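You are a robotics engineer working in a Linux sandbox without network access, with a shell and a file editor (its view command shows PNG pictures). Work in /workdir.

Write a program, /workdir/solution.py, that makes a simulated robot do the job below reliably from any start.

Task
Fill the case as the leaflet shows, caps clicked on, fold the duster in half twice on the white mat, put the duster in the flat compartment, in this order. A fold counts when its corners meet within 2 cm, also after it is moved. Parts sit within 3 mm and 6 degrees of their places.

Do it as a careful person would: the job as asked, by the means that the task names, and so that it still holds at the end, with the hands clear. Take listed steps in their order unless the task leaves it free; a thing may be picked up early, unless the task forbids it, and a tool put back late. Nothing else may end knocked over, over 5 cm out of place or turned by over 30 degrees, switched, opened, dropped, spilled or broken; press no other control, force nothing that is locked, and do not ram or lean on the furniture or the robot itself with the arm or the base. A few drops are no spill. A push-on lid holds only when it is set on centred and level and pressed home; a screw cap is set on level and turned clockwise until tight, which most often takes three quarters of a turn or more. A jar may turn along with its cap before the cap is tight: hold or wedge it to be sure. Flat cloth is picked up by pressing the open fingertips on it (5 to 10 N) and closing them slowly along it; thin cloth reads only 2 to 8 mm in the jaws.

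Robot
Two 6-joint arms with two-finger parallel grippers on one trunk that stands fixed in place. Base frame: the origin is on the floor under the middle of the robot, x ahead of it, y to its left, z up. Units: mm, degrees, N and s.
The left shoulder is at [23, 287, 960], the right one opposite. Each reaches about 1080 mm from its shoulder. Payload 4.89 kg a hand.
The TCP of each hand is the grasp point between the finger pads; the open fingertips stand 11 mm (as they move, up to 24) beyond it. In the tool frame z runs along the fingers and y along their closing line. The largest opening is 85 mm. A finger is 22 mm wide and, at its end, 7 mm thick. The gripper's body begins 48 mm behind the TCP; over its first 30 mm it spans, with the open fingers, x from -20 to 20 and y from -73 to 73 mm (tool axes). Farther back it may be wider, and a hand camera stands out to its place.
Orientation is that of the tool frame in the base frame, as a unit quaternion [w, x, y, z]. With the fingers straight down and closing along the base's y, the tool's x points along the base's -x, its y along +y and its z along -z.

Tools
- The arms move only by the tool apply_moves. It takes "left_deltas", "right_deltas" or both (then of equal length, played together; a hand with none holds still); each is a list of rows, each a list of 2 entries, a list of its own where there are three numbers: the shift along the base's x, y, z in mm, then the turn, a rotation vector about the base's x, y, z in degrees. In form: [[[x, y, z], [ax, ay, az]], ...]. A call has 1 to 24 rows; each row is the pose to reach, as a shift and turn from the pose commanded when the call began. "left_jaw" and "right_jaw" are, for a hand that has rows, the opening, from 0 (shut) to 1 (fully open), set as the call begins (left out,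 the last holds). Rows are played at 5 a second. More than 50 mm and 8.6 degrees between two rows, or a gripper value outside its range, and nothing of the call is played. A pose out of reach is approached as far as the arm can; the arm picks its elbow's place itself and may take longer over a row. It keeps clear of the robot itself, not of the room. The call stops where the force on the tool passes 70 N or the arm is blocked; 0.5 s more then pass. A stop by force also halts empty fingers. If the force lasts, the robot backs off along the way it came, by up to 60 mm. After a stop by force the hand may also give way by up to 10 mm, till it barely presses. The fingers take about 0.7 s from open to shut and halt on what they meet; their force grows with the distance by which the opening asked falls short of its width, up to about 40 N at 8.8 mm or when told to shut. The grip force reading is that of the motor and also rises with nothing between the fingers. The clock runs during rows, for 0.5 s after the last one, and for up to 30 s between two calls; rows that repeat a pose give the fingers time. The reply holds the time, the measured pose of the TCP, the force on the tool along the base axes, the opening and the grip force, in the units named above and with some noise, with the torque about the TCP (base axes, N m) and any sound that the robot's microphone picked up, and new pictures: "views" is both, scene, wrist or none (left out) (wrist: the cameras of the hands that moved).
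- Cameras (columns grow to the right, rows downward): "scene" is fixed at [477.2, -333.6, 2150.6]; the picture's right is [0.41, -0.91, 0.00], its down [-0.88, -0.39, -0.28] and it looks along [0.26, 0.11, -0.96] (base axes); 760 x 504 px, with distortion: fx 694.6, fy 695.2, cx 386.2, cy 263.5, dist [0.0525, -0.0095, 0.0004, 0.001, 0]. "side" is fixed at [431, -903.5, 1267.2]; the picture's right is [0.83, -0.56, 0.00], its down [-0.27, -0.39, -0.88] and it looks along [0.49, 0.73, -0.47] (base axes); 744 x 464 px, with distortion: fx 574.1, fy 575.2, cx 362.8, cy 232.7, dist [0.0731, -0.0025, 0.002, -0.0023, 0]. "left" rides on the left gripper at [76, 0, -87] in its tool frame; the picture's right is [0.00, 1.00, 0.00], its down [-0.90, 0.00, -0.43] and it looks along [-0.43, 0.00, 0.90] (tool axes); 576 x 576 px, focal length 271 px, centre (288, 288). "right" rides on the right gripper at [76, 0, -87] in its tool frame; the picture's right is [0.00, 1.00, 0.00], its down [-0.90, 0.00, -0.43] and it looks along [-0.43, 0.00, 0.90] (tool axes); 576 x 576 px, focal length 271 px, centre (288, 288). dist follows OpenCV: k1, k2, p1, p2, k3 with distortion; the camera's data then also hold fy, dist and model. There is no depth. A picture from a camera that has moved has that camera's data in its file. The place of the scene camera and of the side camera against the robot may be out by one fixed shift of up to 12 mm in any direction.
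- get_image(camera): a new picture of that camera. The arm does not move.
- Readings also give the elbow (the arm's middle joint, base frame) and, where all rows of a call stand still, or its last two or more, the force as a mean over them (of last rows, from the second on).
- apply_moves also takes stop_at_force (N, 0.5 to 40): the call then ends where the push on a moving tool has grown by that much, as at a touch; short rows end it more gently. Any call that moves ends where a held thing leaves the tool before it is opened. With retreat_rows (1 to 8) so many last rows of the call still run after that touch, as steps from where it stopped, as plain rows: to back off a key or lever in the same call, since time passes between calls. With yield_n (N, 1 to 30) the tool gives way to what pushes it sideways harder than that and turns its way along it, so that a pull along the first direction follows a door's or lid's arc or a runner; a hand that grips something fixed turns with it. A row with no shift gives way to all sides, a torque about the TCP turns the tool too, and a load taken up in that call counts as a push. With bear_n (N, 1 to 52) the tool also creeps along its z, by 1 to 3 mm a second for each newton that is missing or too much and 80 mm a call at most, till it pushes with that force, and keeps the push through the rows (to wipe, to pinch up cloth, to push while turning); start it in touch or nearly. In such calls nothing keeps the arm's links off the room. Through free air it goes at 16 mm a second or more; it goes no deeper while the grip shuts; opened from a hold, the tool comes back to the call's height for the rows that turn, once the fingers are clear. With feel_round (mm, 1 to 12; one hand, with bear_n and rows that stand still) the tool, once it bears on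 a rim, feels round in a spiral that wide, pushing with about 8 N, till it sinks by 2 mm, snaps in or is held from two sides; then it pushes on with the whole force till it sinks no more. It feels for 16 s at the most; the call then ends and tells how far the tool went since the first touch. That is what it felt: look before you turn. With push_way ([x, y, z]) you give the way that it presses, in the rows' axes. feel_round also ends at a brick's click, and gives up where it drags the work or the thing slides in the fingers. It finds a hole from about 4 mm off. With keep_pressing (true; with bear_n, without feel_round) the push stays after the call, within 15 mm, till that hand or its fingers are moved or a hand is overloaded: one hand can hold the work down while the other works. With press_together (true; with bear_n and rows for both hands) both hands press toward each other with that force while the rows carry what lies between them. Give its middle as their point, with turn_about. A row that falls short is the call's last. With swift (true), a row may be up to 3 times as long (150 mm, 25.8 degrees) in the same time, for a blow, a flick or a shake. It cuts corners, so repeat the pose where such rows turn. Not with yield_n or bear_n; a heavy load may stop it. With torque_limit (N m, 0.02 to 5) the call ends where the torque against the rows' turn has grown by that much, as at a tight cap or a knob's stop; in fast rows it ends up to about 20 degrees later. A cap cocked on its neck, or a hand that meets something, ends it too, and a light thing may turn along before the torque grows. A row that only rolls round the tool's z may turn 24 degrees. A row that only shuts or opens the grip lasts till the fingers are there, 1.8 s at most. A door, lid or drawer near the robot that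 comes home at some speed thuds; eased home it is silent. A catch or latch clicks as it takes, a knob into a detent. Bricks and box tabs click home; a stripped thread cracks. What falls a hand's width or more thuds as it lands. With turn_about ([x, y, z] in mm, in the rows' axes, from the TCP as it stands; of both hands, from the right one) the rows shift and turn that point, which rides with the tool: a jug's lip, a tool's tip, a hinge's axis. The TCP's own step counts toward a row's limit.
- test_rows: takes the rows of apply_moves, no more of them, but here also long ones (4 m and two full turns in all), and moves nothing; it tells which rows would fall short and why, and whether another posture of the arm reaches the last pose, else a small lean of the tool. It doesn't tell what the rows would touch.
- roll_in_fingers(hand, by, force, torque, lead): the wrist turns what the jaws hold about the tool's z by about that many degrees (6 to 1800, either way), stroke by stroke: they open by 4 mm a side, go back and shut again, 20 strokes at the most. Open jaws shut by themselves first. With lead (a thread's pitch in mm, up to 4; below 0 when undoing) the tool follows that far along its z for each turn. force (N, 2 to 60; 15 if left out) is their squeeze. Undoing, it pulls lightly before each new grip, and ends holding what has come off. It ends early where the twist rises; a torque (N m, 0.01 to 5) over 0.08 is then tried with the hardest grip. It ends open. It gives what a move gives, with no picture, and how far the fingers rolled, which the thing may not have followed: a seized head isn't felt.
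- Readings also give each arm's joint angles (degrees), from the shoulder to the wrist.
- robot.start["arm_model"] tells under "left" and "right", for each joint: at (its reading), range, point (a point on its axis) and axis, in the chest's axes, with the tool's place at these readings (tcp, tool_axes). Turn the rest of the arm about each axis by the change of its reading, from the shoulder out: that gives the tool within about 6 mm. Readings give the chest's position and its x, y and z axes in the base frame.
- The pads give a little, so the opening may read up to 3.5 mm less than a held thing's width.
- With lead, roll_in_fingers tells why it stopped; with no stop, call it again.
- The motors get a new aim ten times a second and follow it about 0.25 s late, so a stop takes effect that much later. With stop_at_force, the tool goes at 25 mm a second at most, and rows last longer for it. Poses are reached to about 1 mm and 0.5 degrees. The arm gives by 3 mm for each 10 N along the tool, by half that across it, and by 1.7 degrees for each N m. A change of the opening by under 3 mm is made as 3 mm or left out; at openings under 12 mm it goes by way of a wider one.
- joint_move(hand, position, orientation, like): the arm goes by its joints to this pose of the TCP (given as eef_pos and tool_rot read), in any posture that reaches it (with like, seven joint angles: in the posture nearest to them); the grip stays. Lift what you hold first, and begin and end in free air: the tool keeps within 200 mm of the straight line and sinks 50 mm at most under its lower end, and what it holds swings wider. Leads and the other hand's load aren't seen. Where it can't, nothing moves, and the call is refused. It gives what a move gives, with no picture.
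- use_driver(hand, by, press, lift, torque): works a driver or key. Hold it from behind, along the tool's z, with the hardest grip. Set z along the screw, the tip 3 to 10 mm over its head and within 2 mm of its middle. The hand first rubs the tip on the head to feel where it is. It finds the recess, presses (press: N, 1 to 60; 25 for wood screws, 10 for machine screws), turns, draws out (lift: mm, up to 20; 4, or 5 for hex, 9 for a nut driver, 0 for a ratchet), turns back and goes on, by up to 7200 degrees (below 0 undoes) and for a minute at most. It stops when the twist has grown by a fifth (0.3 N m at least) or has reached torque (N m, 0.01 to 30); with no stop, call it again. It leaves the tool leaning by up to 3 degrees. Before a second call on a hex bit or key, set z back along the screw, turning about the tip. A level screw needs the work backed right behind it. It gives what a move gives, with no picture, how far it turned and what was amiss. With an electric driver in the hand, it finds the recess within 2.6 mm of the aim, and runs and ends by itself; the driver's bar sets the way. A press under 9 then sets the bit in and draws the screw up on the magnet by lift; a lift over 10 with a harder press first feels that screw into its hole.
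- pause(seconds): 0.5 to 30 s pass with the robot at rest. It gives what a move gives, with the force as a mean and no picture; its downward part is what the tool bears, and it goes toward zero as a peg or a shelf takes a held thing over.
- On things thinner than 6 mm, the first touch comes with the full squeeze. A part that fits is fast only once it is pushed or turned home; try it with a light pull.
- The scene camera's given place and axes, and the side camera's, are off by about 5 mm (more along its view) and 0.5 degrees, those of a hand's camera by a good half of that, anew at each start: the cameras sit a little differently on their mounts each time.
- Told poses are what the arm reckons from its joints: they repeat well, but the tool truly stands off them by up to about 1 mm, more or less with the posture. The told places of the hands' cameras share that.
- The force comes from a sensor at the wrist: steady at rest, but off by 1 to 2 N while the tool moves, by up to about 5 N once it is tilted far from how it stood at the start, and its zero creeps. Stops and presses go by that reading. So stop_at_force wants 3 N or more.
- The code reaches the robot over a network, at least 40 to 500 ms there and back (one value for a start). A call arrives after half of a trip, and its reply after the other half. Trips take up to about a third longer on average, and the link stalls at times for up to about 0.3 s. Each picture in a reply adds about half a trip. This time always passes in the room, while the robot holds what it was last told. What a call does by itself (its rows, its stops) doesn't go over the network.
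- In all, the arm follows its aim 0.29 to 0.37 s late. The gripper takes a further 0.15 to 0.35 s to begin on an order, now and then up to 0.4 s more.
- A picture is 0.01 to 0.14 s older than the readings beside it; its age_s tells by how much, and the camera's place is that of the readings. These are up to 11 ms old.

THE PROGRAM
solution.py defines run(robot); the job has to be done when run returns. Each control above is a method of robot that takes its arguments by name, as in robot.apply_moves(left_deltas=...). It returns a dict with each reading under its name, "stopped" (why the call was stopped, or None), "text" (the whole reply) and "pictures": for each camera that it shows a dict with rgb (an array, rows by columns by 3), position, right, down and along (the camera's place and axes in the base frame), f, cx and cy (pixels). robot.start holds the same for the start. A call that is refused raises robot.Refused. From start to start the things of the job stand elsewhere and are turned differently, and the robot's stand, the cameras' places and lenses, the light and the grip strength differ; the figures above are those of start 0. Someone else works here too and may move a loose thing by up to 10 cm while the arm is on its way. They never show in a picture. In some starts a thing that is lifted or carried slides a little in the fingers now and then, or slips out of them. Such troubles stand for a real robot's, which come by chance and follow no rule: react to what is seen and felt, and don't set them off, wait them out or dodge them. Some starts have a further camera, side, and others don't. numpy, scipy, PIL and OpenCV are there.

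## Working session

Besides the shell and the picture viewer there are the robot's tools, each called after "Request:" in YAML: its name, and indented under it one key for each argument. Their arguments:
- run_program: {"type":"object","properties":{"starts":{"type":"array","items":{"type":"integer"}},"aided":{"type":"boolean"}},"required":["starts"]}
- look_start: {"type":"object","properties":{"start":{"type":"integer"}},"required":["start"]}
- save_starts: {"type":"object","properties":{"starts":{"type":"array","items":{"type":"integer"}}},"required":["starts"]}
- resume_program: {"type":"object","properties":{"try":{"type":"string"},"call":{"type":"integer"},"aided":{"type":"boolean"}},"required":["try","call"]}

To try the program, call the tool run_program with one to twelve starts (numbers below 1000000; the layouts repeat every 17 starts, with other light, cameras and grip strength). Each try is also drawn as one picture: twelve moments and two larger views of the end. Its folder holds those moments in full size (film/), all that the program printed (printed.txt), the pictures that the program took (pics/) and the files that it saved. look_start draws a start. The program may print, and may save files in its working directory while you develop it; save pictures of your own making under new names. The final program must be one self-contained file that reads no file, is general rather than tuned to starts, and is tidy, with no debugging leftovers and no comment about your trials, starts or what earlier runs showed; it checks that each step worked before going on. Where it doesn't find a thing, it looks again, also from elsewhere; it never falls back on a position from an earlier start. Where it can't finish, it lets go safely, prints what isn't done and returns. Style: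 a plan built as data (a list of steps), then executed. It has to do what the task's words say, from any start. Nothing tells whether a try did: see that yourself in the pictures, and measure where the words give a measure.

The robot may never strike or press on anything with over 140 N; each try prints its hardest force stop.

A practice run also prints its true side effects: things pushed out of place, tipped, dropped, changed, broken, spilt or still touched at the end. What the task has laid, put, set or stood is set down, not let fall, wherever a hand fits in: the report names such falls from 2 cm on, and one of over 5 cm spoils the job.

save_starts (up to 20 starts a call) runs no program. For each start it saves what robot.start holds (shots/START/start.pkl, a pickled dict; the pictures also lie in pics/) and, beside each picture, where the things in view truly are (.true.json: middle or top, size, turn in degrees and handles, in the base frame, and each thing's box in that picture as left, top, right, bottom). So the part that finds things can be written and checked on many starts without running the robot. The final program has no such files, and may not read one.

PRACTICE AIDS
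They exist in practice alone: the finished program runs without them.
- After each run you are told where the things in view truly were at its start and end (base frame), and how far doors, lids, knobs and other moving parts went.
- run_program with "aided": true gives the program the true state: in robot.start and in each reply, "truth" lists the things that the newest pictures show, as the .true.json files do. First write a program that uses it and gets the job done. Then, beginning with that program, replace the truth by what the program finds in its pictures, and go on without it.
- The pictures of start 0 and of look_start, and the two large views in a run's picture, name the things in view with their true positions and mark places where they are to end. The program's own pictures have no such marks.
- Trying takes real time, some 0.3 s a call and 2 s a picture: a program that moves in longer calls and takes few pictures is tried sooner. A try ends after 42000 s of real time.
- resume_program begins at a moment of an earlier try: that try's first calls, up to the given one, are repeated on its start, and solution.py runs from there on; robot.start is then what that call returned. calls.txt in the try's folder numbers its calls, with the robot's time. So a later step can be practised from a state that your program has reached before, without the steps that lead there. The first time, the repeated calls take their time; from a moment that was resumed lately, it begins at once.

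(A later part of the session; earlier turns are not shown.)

View /workdir/tmp/m.png

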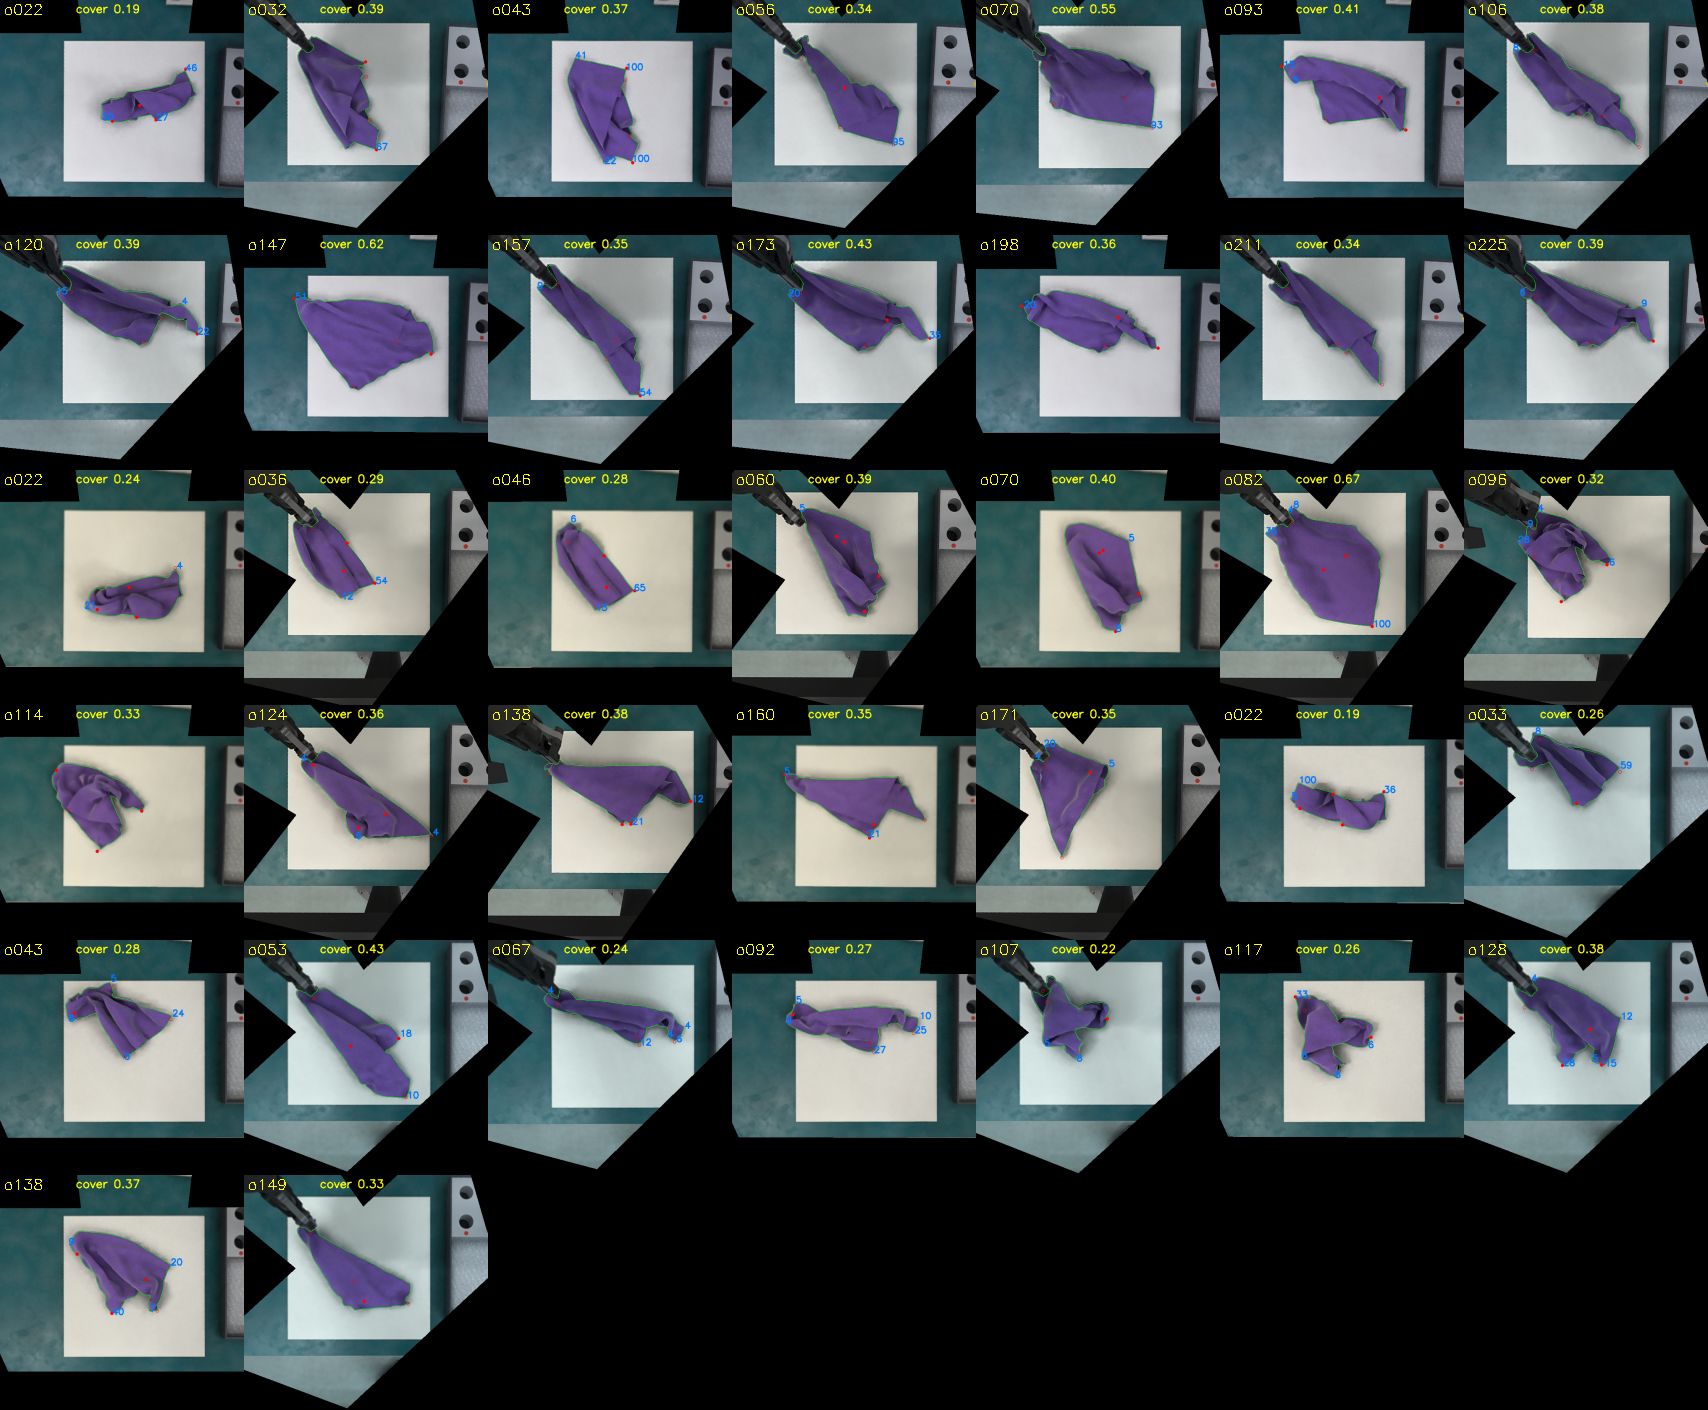

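```bash
cd /workdir && cat src/f_outline.py && cat src/z_plan.py && cat exp/x_cloth.py
```

```text
# ---------------------------------------------------------------- the duster's outline

SIDE = 270.0  # side of the duster
CELL = SIDE / 14  # the height of the smallest pleat that it forms


def purple_mask(plan):
    rgb = cv2.GaussianBlur(plan.rgb, (0, 0), 0.8)
    grey = rgb.min(-1)
    white = np.median(rgb[plan.seen & (grey >= np.percentile(grey[plan.seen], 93))], axis=0)
    r, g, b = np.moveaxis(rgb * (200 / np.maximum(white, 1)), -1, 0)
    mask = (((r + b) / 2 - g) > 0.16 * (g + 25)) & (r > 0.97 * g) & (b > 1.08 * g) & (r < 1.25 * b)
    return cv2.morphologyEx((mask & plan.seen).astype(np.uint8), cv2.MORPH_CLOSE, np.ones((3, 3)))


def fit_line(points):
    """A point on the line through the points, and its direction from the first to the last."""
    middle = points.mean(0)
    along = np.linalg.svd(points - middle, full_matrices=False)[2][0]
    return middle, along * np.sign(along @ (points[-1] - points[0]))


def meet(first, second):
    return first[0] + first[1] * cross2(second[0] - first[0], second[1]) / (cross2(first[1], second[1]) + 1e-9)


@dataclass
class Tip:
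    """A place where the outline comes to a point."""
    index: int
    place: np.ndarray
    inward: np.ndarray
    angle: float
    legs: list  # how far the outline runs straight from here, counter-clockwise and clockwise
    room: float  # how far inwards the cloth is smooth
    shade: float  # how much darker the ground is beside it, which tells of thickness

    @property
    def score(self):
        """How much this looks like one of the duster's own corners, lying free."""
        return float((0.1 + 0.9 * ramp(self.room, 8, 32)) * (0.1 + 0.9 * ramp(abs(self.angle - 88), 30, 10))
                     * (0.15 + 0.85 * ramp(self.shade, 0.2, 0.05)) * ramp(min(self.legs), 8, 28))


class Outline:
    """The duster's silhouette on the table, counter-clockwise in steps of 1 mm."""

    def __init__(self, plan):
        self.plan = plan
        contours, _ = cv2.findContours(purple_mask(plan), cv2.RETR_EXTERNAL, cv2.CHAIN_APPROX_NONE)
        largest = max(contours, key=cv2.contourArea, default=None)
        if largest is None or cv2.contourArea(largest) * plan.scale ** 2 < 2500:
            raise Trouble("the duster is not in view")
        self.hidden = cv2.dilate((~plan.seen).astype(np.uint8), np.ones((7, 7)))
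        self.whole = not self.hidden[largest[:, 0, 1], largest[:, 0, 0]].any()
        points = plan.place(largest[:, 0])
        if cross2(points, np.roll(points, -1, 0)).sum() < 0:
            points = points[::-1]
        points = np.mean([np.roll(points, k, 0) for k in (-2, -1, 0, 1, 2)], axis=0)
        loop = np.vstack([points, points[:1]])
        run = np.concatenate([[0], np.cumsum(np.linalg.norm(np.diff(loop, axis=0), axis=1))])
        self.points = np.column_stack([np.interp(np.arange(0, run[-1]), run, loop[:, k]) for k in (0, 1)])
        moments = cv2.moments(self.points.astype(np.float32))
        self.cover = moments["m00"] / SIDE ** 2
        self.middle = vec(moments["m10"], moments["m01"]) / moments["m00"]
        self.light = np.log(cv2.GaussianBlur(plan.rgb.sum(-1), (0, 0), 1.2) + 10)
        self.slope = np.hypot(cv2.Sobel(self.light, -1, 1, 0), cv2.Sobel(self.light, -1, 0, 1)) / 8
        ahead, behind = (np.roll(self.points, k, 0) - self.points for k in (-13, 13))
        angles = np.degrees(np.arctan2(cross2(ahead, behind), (ahead * behind).sum(1))) % 360
        lowest = np.min([np.roll(angles, k) for k in range(-12, 13)], axis=0)
        self.tips = [self.tip(int(i)) for i in np.flatnonzero((angles == lowest) & (angles < 140))
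                     if not self.sample(self.hidden, self.points[i])]

    def sample(self, image, places):
        cells = np.clip(self.plan.cell(places).round().astype(int), 0, np.array(image.shape[::-1]) - 1)
        return image[cells[..., 1], cells[..., 0]]

    def point(self, index):
        return self.points[index % len(self.points)]

    def straight(self, index, way):
        """How far the outline runs straight from an index on, and the line that it starts along."""
        for length in range(16, 130, 4):
            points = self.point(index + way * np.arange(4, length + 5))
            middle, along = fit_line(points)
            if np.abs(cross2(along, points - middle)).max() > 1.2 + length / 100:
                break
        return length, fit_line(self.point(index + way * np.arange(4, min(length, 36) + 1)))

    def tip(self, index):
        legs, lines = zip(*(self.straight(index, way) for way in (1, -1)))
        ahead, behind = (along for _, along in lines)
        angle = (bearing(behind) - bearing(ahead)) % 360
        inward, place = heading(bearing(ahead) + angle / 2), meet(*lines)
        if norm(place - self.point(index)) > 7:
            place = self.point(index)
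        a, b = np.mgrid[0:60:1.5, 0:60:1.5]
        inside = place + inward * 6.5 + a[..., None] * ahead + b[..., None] * behind
        creases = ((inside - place) @ inward)[self.sample(self.slope, inside) > 0.022]
        shades = []
        for along, side in ((ahead, -90), (behind, 90)):
            edge, out = place + np.arange(6, 26)[:, None] * along, heading(bearing(along) + side)
            shades.append(abs(np.mean(self.sample(self.light, edge + out * 18)
                                      - self.sample(self.light, edge + out * 4.5))))
        return Tip(index, place, inward, angle, list(legs), np.sort(np.r_[creases, [70] * 3])[2], min(shades))

    def bulge(self, first, last):
        """How far the outline between two indices strays from the straight line."""
        points = self.point(np.arange(first, first + (last - first) % len(self.points) + 1))
        return float(np.abs(cross2(unit(points[-1] - points[0]), points - points[0])).max())

    def depth(self, place):
        """How far inside the outline a place lies."""
        return cv2.pointPolygonTest(self.points.astype(np.float32), tuple(map(float, place)), True)

    def beside(self, index, depth):
        """The place that lies `depth` inside the outline at an index, and the way inwards."""
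        middle, along = fit_line(self.point(index + np.arange(-20, 21)))
        inward = heading(bearing(along) + 90)
        return middle + inward * depth, inward

    def hem(self, tip, way):
        """(place, way inwards) for pinching an edge as near to its tip as the fingers find room."""
        for run in range(32, 90, 4):
            place, inward = self.beside(tip.index + way * run, 2 * CELL)
            if self.depth(place + inward * 30) > 14:
                break
        return place, inward

    def edges(self):
        """(likelihood, both hems counter-clockwise) for what may be edges of the duster."""
        found = []
        for first, last in itertools.permutations(self.tips, 2):
            chord = last.place - first.place
            square = [0.1 + tip.score * ramp(abs(wrap(bearing(tip.inward) - bearing(chord) - angle)), 35, 12)
                      for tip, angle in ((first, 45), (last, 135))]
            likely = (ramp(norm(chord) / SIDE, 0.72, 0.97) * ramp(norm(chord) / SIDE, 1.08, 1.03)
                      * ramp(self.bulge(first.index, last.index), 45, 8) * np.sqrt(np.prod(square)))
            if likely > 0.08:
                found.append((likely, (self.hem(first, 1), self.hem(last, -1))))
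        return found

    def farthest(self, place):
        return self.tip(int(np.linalg.norm(self.points - place, axis=1).argmax()))

    def flank(self, held, radius):
        """A place well inside the cloth at a radius from `held`, far to one side of the diagonal from there."""
        angles = np.arange(-80, 81)
        places = held + radius * heading(bearing(self.farthest(held).place - held) + angles).T
        depths = np.array([self.depth(place) for place in places])
        inside = depths >= min(np.clip(0.6 * depths.max(), 36, 58), depths.max() - 2)
        return places[(np.abs(angles) * inside + inside).argmax()]

    def corners(self):
        """The corners of the four-sided shape that fits the outline, counter-clockwise from the near right."""
        box = cv2.boxPoints(cv2.minAreaRect(self.points.astype(np.float32))).astype(float)
        box = np.array(sorted(box, key=lambda corner: bearing(corner - self.middle)))
        marks = [int(np.linalg.norm(self.points - corner, axis=1).argmin()) for corner in box]
        sides = []
        for first, last in zip(marks, np.roll(marks, -1)):
            length = max((last - first) % len(self.points), 20)
            sides.append(fit_line(self.point(first + np.arange(length // 10, length - length // 10))))
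        return np.array([meet(sides[i - 1], sides[i]) for i in range(4)])

    def misfit(self, length, width):
        """By how many millimetres the outline misses an oblong of this size, at its worst."""
        corners = self.corners()
        sides = np.linalg.norm(corners - np.roll(corners, 1, 0), axis=1)
        sizes = min(np.abs(sides - np.roll([length, width] * 2, k)).max() for k in (0, 1))
        gaps = [np.linalg.norm(self.points - corner, axis=1).min() for corner in corners]
        lacking = (length * width - self.cover * SIDE ** 2) / (length + width)
        return max(sizes, *gaps, lacking, 99 * (not self.whole))


# ---------------------------------------------------------------- the job

PLAN = [
    ("find the case", "bench", "locate_case"),
    ("find the parts", "bench", "survey"),
    ("put the tube in", "bench", "seat", "tube"),
    ("put the bottle in", "bench", "seat", "bottle"),
    ("put the blower in", "bench", "seat", "blower"),
    ("put the blue eyepiece in", "bench", "seat", "blue eyepiece"),
    ("put the yellow eyepiece in", "bench", "seat", "yellow eyepiece"),
    ("put the red eyepiece in", "bench", "seat", "red eyepiece"),
    ("cap the bottle", "bench", "cap", "teal cap", "bottle"),
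    ("cap the tube", "bench", "cap", "green cap", "tube"),
    ("cap the blue eyepiece", "bench", "cap", "white cap", "blue eyepiece"),
    ("cap the yellow eyepiece", "bench", "cap", "white cap", "yellow eyepiece"),
    ("cap the red eyepiece", "bench", "cap", "white cap", "red eyepiece"),
]


def run(robot):
    rig = Rig(robot)
    bench = Bench(rig)
    workers = {"bench": bench}
    for index, (_, worker, action, *arguments) in enumerate(PLAN):
        try:
            getattr(workers[worker], action)(*arguments)
        except (Trouble, robot.Refused) as trouble:
            print(f"Stopped, since {trouble}. Not done:", "; ".join(step[0] for step in PLAN[index:]))
            break
    else:
        print("Done.")
    if bench.carried:
        bench.put_back()
    rig.travel(PARKED, LEVEL + 100)

ROUNDS=5
def run(robot):
    rig,b,d=cloth_setup(robot); DEV['cloth']=2; tops=b.tops; b.tops={}
    try:
        b.locate_case(); d.locate_mat(); b.tops=tops
        P('MAT',d.mat,thing('white mat')['top'])
        d.spread(); d.halve(); d.quarter(); d.stow()
    except Trouble as e: P('TROUBLE',e)
```

```bash
cd /workdir && ls runs | head -100 | tr '\n' ' '; echo; for r in 002 003 004 005 006 007 010 011; do for d in runs/${r}_*; do echo $d $(ls $d/pics 2>/dev/null | wc -l) $(ls $d/pics 2>/dev/null | head -40 | tr '\n' ' '); done; done | cut -c1-500; cat src/a_base.py src/b_rig.py
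```

```text
002_start1 003_start1 004_start12 004_start2 004_start4 004_start7 005_start2 005_start4 005_start7 006_start2 007_start14 007_start2 007_start7 008_start0 008_start1 008_start14 009_start17 009_start3 009_start31 010_start3 011_start14 011_start2 011_start7 012_start7 013_start7 014_start7 015_start7 016_start7 017_start7 018_start7 019_start7 020_start7 021_start7 022_start7 023_start7 024_start7 025_start7 026_start7 027_start7 028_start7 029_start7 030_start14 030_start2 030_start3 031_start14 031_start2 031_start9 032_start9 033_start9 034_start9 035_start9 036_start9 037_start9 038_start9 039_start9 040_start9 041_start9 042_start9 043_start9 044_start14 045_start14 046_start14 046_start3 046_start9 
runs/002_start1 24 000_left.json 000_left.png 000_right.json 000_right.png 000_scene.json 000_scene.png 000_side.json 000_side.png 001_left.json 001_left.png 002_right.json 002_right.png 003_right.json 003_right.png 005_right.json 005_right.png 006_right.json 006_right.png 007_right.json 007_right.png 009_right.json 009_right.png 009_scene.json 009_scene.png
runs/003_start1 26 000_left.json 000_left.png 000_right.json 000_right.png 000_scene.json 000_scene.png 000_side.json 000_side.png 005_left.json 005_left.png 010_right.json 010_right.png 011_left.json 011_left.png 013_right.json 013_right.png 016_right.json 016_right.png 018_left.json 018_left.png 018_scene.json 018_scene.png 022_left.json 022_left.png 022_scene.json 022_scene.png
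runs/004_start12 26 000_left.json 000_left.png 000_right.json 000_right.png 000_scene.json 000_scene.png 000_side.json 000_side.png 001_left.json 001_left.png 001_right.json 001_right.png 005_left.json 005_left.png 006_left.json 006_left.png 008_right.json 008_right.png 009_left.json 009_left.png 010_right.json 010_right.png 013_right.json 013_right.png 013_scene.json 013_scene.png
runs/004_start2 26 000_left.json 000_left.png 000_right.json 000_right.png 000_scene.json 000_scene.png 000_side.json 000_side.png 001_left.json 001_left.png 001_right.json 001_right.png 005_left.json 005_left.png 006_left.json 006_left.png 008_right.json 008_right.png 009_left.json 009_left.png 010_right.json 010_right.png 013_right.json 013_right.png 013_scene.json 013_scene.png
runs/004_start4 26 000_left.json 000_left.png 000_right.json 000_right.png 000_scene.json 000_scene.png 000_side.json 000_side.png 001_left.json 001_left.png 001_right.json 001_right.png 005_left.json 005_left.png 006_left.json 006_left.png 008_right.json 008_right.png 009_left.json 009_left.png 010_right.json 010_right.png 013_right.json 013_right.png 013_scene.json 013_scene.png
runs/004_start7 26 000_left.json 000_left.png 000_right.json 000_right.png 000_scene.json 000_scene.png 000_side.json 000_side.png 001_left.json 001_left.png 001_right.json 001_right.png 005_left.json 005_left.png 006_left.json 006_left.png 008_right.json 008_right.png 009_left.json 009_left.png 010_right.json 010_right.png 013_right.json 013_right.png 013_scene.json 013_scene.png
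runs/005_start2 16 000_left.json 000_left.png 000_right.json 000_right.png 000_scene.json 000_scene.png 000_side.json 000_side.png 006_left.json 006_left.png 009_right.json 009_right.png 012_right.json 012_right.png 019_left.json 019_left.png
runs/005_start4 16 000_left.json 000_left.png 000_right.json 000_right.png 000_scene.json 000_scene.png 000_side.json 000_side.png 006_left.json 006_left.png 009_right.json 009_right.png 012_right.json 012_right.png 019_left.json 019_left.png
runs/005_start7 16 000_left.json 000_left.png 000_right.json 000_right.png 000_scene.json 000_scene.png 000_side.json 000_side.png 006_left.json 006_left.png 009_right.json 009_right.png 012_right.json 012_right.png 018_left.json 018_left.png
runs/006_start2 14 020_left.json 020_left.png 027_left.json 027_left.png 043_left.json 043_left.png 060_left.json 060_left.png 077_left.json 077_left.png 087_left.json 087_left.png 097_left.json 097_left.png
runs/007_start14 28 000_left.json 000_left.png 000_right.json 000_right.png 000_scene.json 000_scene.png 000_side.json 000_side.png 003_left.json 003_left.png 015_right.json 015_right.png 022_left.json 022_left.png 033_left.json 033_left.png 045_right.json 045_right.png 052_left.json 052_left.png 064_right.json 064_right.png 070_left.json 070_left.png 082_right.json 082_right.png 097_left.json 097_left.png
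runs/007_start2 32 000_left.json 000_left.png 000_right.json 000_right.png 000_scene.json 000_scene.png 000_side.json 000_side.png 003_left.json 003_left.png 016_right.json 016_right.png 022_left.json 022_left.png 034_right.json 034_right.png 041_left.json 041_left.png 053_right.json 053_right.png 069_left.json 069_left.png 081_right.json 081_right.png 087_left.json 087_left.png 098_right.json 098_right.png 104_left.json 104_left.png 116_right.json 116_right.png
runs/007_start7 32 000_left.json 000_left.png 000_right.json 000_right.png 000_scene.json 000_scene.png 000_side.json 000_side.png 003_left.json 003_left.png 015_right.json 015_right.png 021_left.json 021_left.png 034_right.json 034_right.png 041_left.json 041_left.png 053_right.json 053_right.png 060_left.json 060_left.png 071_right.json 071_right.png 077_left.json 077_left.png 089_right.json 089_right.png 095_left.json 095_left.png 106_right.json 106_right.png
runs/010_start3 8 000_left.json 000_left.png 000_right.json 000_right.png 000_scene.json 000_scene.png 000_side.json 000_side.png
runs/011_start14 14 000_left.json 000_left.png 000_right.json 000_right.png 000_scene.json 000_scene.png 000_side.json 000_side.png 003_left.json 003_left.png 015_left.json 015_left.png 026_left.json 026_left.png
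runs/011_start2 16 000_left.json 000_left.png 000_right.json 000_right.png 000_scene.json 000_scene.png 000_side.json 000_side.png 003_left.json 003_left.png 015_left.json 015_left.png 029_right.json 029_right.png 044_left.json 044_left.png
runs/011_start7 16 000_left.json 000_left.png 000_right.json 000_right.png 000_scene.json 000_scene.png 000_side.json 000_side.png 003_left.json 003_left.png 015_left.json 015_left.png 028_right.json 028_right.png 047_left.json 047_left.png
"""Fill the eyepiece case, click the caps on, fold the duster twice and put it away."""
import itertools
from dataclasses import dataclass

import cv2
import numpy as np
from scipy.optimize import least_squares
from scipy.spatial.transform import Rotation

LEFT, RIGHT = "left", "right"
HANDS = (LEFT, RIGHT)
UP = np.array([0.0, 0.0, 1.0])
JAW_MAX = 85.0
CAMERA = np.array([76.0, 0.0, -87.0])  # hand camera in the tool frame
TIP = 24.0  # how far the shut fingertips stand beyond the TCP


class Trouble(Exception):
    """A step cannot be finished."""


# ---------------------------------------------------------------- geometry

def vec(*values):
    return np.array(values, float)


def at(xy, z):
    return vec(xy[0], xy[1], z)


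def norm(v):
    return float(np.linalg.norm(v))


def unit(v):
    return np.asarray(v, float) / max(norm(v), 1e-9)


def heading(angle):
    return vec(np.cos(np.radians(angle)), np.sin(np.radians(angle)))


def bearing(v):
    return float(np.degrees(np.arctan2(v[1], v[0])))


def wrap(angle, period=360.0):
    return (angle + period / 2) % period - period / 2


def ramp(x, zero, one):
    return np.clip((x - zero) / (one - zero), 0, 1)


def cross2(a, b):
    return a[..., 0] * b[..., 1] - a[..., 1] * b[..., 0]


def turn(axis, angle):
    return Rotation.from_euler(axis, angle, degrees=True)


def tool(yaw=0.0, lean=0.0):
    """Fingers down, closing across the bearing `yaw`, their tips leaning towards it by `lean`."""
    return turn("z", yaw) * turn("y", -lean) * Rotation.from_quat([0, 1, 0, 0])


# ---------------------------------------------------------------- arm

class Arm:
    """Reach of one arm, from the robot's own arm model."""

    def __init__(self, model, chest):
        points = np.array(model["point"], float)
        axes = np.array(model["axis"], float)
        tcp = np.array(model["tcp"], float)
        along = np.array(model["tool_axes"], float)[2]
        flat = lambda v: v - axes[1] * (v @ axes[1])
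        self.base = points[0] + chest
        self.upper = norm(flat(points[3] - points[1]))
        self.fore = norm(flat(points[4] - points[3]))
        self.hand = float((tcp - points[5]) @ along)
        wrist = tcp - self.hand * along
        self.knuckle = norm(wrist - points[5])
        self.offset = float((wrist - points[0]) @ axes[1])

    def plane(self, position, rotation):
        """Bearing of the arm's plane and the distance from the shoulder to the forearm's end."""
        along = rotation.apply(UP)
        wrist = position - self.hand * along - self.base
        radius = max(norm(wrist[:2]), abs(self.offset) + 1)
        azimuth = bearing(wrist) - np.degrees(np.arcsin(self.offset / radius))
        normal = at(heading(azimuth + 90), 0)
        end = wrist - self.offset * normal - self.knuckle * unit(np.cross(along, normal))
        return azimuth, norm(end)

    def slack(self, position, rotation):
        """Millimetres that the arm has to spare at this pose, before it is stretched out or meets its shoulder."""
        wrist = position - self.hand * rotation.apply(UP) - self.base
        return min(self.upper + self.fore - self.plane(position, rotation)[1],
                   norm(wrist[:2]) - 280 + 0.8 * max(wrist[2] - 72, 0))

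    def radial(self, position):
        return bearing(np.asarray(position)[:2] - self.base[:2])

    def eased(self, position, rotation, slack=18.0):
        """The rotation, leaned outwards or inwards no more than it takes to reach the position."""
        axis = at(heading(self.radial(position) - 90), 0)
        outwards = 1 if norm(position[:2] - self.base[:2]) > 500 else -1
        for lean in outwards * np.arange(0, 62, 2):
            leaned = Rotation.from_rotvec(axis * lean, degrees=True) * rotation
            if self.slack(position, leaned) >= slack:
                break
        return leaned

    def twist(self, position, rotation):
        """Turn of the last wrist joint, 0 with the camera towards the shoulder."""
        normal = at(heading(self.plane(position, rotation)[0] + 90), 0)
        local = rotation.inv().apply(normal)
        return float(np.degrees(np.arctan2(-local[0], local[1])))


# ---------------------------------------------------------------- cameras

class View:
    """One picture with the camera's place and lens."""

    def __init__(self, picture, mount=None, jaws_open=False):
        self.rgb = np.ascontiguousarray(picture["rgb"])
        self.free = np.ones(self.rgb.shape[:2], np.uint8)  # where the picture shows the room
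        if mount is not None:
            self.free[318:] = 0
            self.free[318:440, 212:364] = jaws_open
        self.told_position = np.array(picture["position"], float)
        told = np.column_stack([picture[k] for k in ("right", "down", "along")])
        self.told_axes = Rotation.from_matrix(told).as_matrix()
        self.focal = vec(picture["f"], picture.get("fy", picture["f"]))
        self.centre = vec(picture["cx"], picture["cy"]) - 0.5
        self.dist = np.array(picture.get("dist", np.zeros(5)), float)
        self.correct(np.zeros(6) if mount is None else mount)

    def correct(self, mount):
        """Apply a shift (mm) and a turn (degrees) of the camera, both in its own axes."""
        self.position = self.told_position + self.told_axes @ mount[:3]
        self.axes = self.told_axes @ Rotation.from_rotvec(mount[3:], degrees=True).as_matrix()

    def project(self, points):
        local = (np.asarray(points, float) - self.position) @ self.axes
        depth = np.maximum(local[..., 2], 1.0)
        x, y = np.clip(local[..., 0] / depth, -2, 2), np.clip(local[..., 1] / depth, -2, 2)
        k1, k2, p1, p2, k3 = self.dist
        r2 = x * x + y * y
        gain = 1 + r2 * (k1 + r2 * (k2 + r2 * k3))
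        bent = np.stack([x * gain + 2 * p1 * x * y + p2 * (r2 + 2 * x * x),
                         y * gain + 2 * p2 * x * y + p1 * (r2 + 2 * y * y)], -1)
        return bent * self.focal + self.centre

    def on_plane(self, pixels, z):
        """Where the rays through the pixels meet the height z."""
        pixels = np.asarray(pixels, float)
        scaled = ((pixels - self.centre) / self.focal).reshape(-1, 1, 2)
        ideal = cv2.undistortPoints(scaled, np.eye(3), self.dist).reshape(pixels.shape)
        rays = np.concatenate([ideal, np.ones_like(ideal[..., :1])], -1) @ self.axes.T
        return self.position + rays * ((z - self.position[2]) / rays[..., 2])[..., None]

    def sees(self, pixels):
        """Whether pixels lie in the picture and are not known to be hidden."""
        inside = ((pixels >= 2) & (pixels < vec(*self.free.shape[::-1]) - 3)).all(-1)
        return inside & (self.sample(pixels, self.free) > 0)

    def hide(self, points):
        """Take what lies behind a solid, given by points round it, for unseen."""
        cv2.fillConvexPoly(self.free, cv2.convexHull(self.project(points).round().astype(np.int32)), 0)

    def sample(self, pixels, image=None):
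        image = self.rgb if image is None else image
        grid = np.asarray(pixels, np.float32)
        flat = grid.reshape(-1, grid.shape[-2] if grid.ndim > 1 else 1, 2)
        values = cv2.remap(image, flat, None, cv2.INTER_LINEAR, borderMode=cv2.BORDER_REPLICATE)
        return values.reshape(grid.shape[:-1] + image.shape[2:])


class Plan:
    """A picture redrawn as a ground plan at one height; columns run along x, rows along y."""

    def __init__(self, view, middle, half, z, scale=1.0):
        self.view, self.scale = view, scale
        self.origin = np.asarray(middle[:2], float) - half
        xs, ys = (np.arange(0, 2 * h, scale) for h in np.broadcast_to(half, 2))
        x, y = np.meshgrid(xs + self.origin[0], ys + self.origin[1])
        self.pixels = view.project(np.stack([x, y, np.full_like(x, z)], -1))
        self.seen = view.sees(self.pixels)

    def of(self, image):
        """An image that is aligned with the picture, redrawn; zero where the picture shows nothing."""
        values = self.view.sample(self.pixels, image.astype(np.float32))
        values[~self.seen] = 0
        return values

    @property
    def rgb(self):
        return self.of(self.view.rgb)

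    def ring_mean(self, image, inner, outer):
        """For each cell, the mean of the redrawn image over a ring (mm) round it."""
        reach = np.arange(-np.ceil(outer / self.scale), np.ceil(outer / self.scale) + 1) * self.scale
        radius = np.hypot(*np.meshgrid(reach, reach))
        soft = self.scale / 2
        kernel = ramp(radius, outer + soft, outer - soft) * (ramp(radius, inner - soft, inner + soft) if inner else 1)
        return cv2.filter2D(self.of(image), -1, kernel / kernel.sum(), borderType=cv2.BORDER_CONSTANT)

    def peaks(self, score, least, apart, count):
        """(score, place) of the best cells, at least `apart` mm from each other."""
        score, found = score.astype(np.float32), []
        while len(found) < count:
            _, best, _, cell = cv2.minMaxLoc(score)
            if best < least:
                break
            found.append((best, self.place(cell)))
            cv2.circle(score, cell, int(apart / self.scale), 0, -1)
        return found

    def place(self, cells):
        return self.origin + np.asarray(cells, float) * self.scale

    def places(self):
        return self.place(np.stack(np.indices(self.seen.shape)[::-1], -1))

    def cell(self, places):
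        return (np.asarray(places, float)[..., :2] - self.origin) / self.scale


# ---------------------------------------------------------------- motion

class Rig:
    """The robot's controls, with absolute poses and the latest readings."""

    def __init__(self, robot):
        self.robot = robot
        self.reading = robot.start
        chest = np.array(robot.start["chest position"], float)
        self.arms = {hand: Arm(robot.start["arm_model"][hand], chest) for hand in HANDS}
        self.mounts = {hand: np.zeros(6) for hand in HANDS}
        self.snaps = 0

    def position(self, hand):
        return np.array(self.reading[hand + "_eef_pos"], float)

    def rotation(self, hand):
        w, x, y, z = self.reading[hand + "_tool_rot"]
        return Rotation.from_quat([x, y, z, w])

    def force(self, hand):
        return np.array(self.reading[hand + "_contact_force"], float)

    def gap(self, hand):
        return float(self.reading[hand + "_finger_gap"])

    def call(self, control, **arguments):
        reply = getattr(self.robot, control)(**arguments)
        if LEFT + "_eef_pos" in reply:
            self.reading = reply
        self.snaps += any(sound in str(reply.get("heard")) for sound in ("snap", "click"))
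        return reply

    def view(self, camera):
        reply = self.call("get_image", camera=camera)
        return View(reply["pictures"][camera], self.mounts.get(camera), camera in HANDS and self.gap(camera) > 80)

    def turning(self, hand, start, end):
        """Rotation along a leg as a function of its fraction, never through the wrist's stop."""
        first, last = (self.arms[hand].twist(*pose) for pose in (start, end))
        roll = first - last if abs(first - last) > 130 else 0.0
        rest = (end[1] * turn("z", -roll) * start[1].inv()).as_rotvec()
        angle = abs(roll) + np.degrees(norm(rest))
        return angle, lambda f: Rotation.from_rotvec(rest * f) * start[1] * turn("z", roll * f)

    def move(self, paths, jaw=None, step=46.0, spin=8.0, dwell=0, **options):
        """Take each hand through its list of (position, rotation); None keeps either as it is.

        Returns why the robot stopped early, or None.
        """
        rows = {hand: [] for hand in paths}
        now = {hand: (self.position(hand), self.rotation(hand)) for hand in paths}
        for leg in zip(*paths.values()):
            ends = {hand: (now[hand][0] if p is None else np.asarray(p, float),
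                           now[hand][1] if r is None else r) for hand, (p, r) in zip(paths, leg)}
            turns = {hand: self.turning(hand, now[hand], ends[hand]) for hand in paths}
            count = max(max(norm(ends[h][0] - now[h][0]) / step, turns[h][0] / spin) for h in paths)
            count = max(1, int(np.ceil(count - 1e-6)))
            for hand in paths:
                shift = ends[hand][0] - now[hand][0]
                rows[hand] += [(now[hand][0] + shift * i / count, turns[hand][1](i / count))
                               for i in range(1, count + 1)]
            now = ends
        for poses in rows.values():
            poses += poses[-1:] * dwell
        total = len(next(iter(rows.values())))
        size = int(np.ceil(total / np.ceil(total / 24)))
        origins = {hand: (self.position(hand), self.rotation(hand)) for hand in paths}
        for first in range(0, total, size):
            arguments = dict(options)
            for hand, poses in rows.items():
                p0, r0 = poses[first - 1] if first else origins[hand]
                arguments[hand + "_deltas"] = [
                    [(p - p0).tolist(), (r * r0.inv()).as_rotvec(degrees=True).tolist()]
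                    for p, r in poses[first:first + size]]
                opening = jaw.get(hand) if isinstance(jaw, dict) else jaw
                if opening is not None:
                    arguments[hand + "_jaw"] = float(np.clip(opening / JAW_MAX, 0, 1))
            stopped = self.call("apply_moves", **arguments)["stopped"]
            if stopped:
                return stopped
        return None

    def go(self, hand, position=None, rotation=None, **options):
        return self.move({hand: [(position, rotation)]}, **options)

    def shift(self, hands, by, **options):
        return self.move({hand: [(self.position(hand) + by, None)] for hand in hands}, **options)

    def stay(self, hands, **options):
        return self.move({hand: [(None, None)] for hand in hands}, **options)

    def travel(self, goals, level, **options):
        """Go to each hand's (position, rotation), sideways only at or above the height `level`."""
        paths = {}
        for hand, (position, rotation) in goals.items():
            arm, here, held = self.arms[hand], self.position(hand), self.rotation(hand)
            rise, above = at(here, max(here[2], level)), at(position, max(position[2], level))
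            paths[hand] = [(rise, arm.eased(rise, held, 8)), (above, arm.eased(above, rotation, 8)),
                           (position, rotation)]
        stands = {hand: [self.position(hand)] + [p for p, _ in path] for hand, path in paths.items()}
        legs = [i for i in range(3) if i == 1 or any(norm(s[i + 1] - s[i]) > 1 for s in stands.values())]
        return self.move({hand: [path[i] for i in legs] for hand, path in paths.items()}, **options)

    def viewpoint(self, hand, target, distance, yaw, lean=0.0):
        """Tool pose that has the target in the middle of the free part of the hand's picture."""
        ray = turn("y", -6).apply(UP)
        for extra in range(0, 45, 3):
            rotation = tool(yaw, lean + extra)
            position = target - rotation.apply(CAMERA + ray * distance)
            if self.arms[hand].slack(position, rotation) > 15:
                break
        return position, rotation
```

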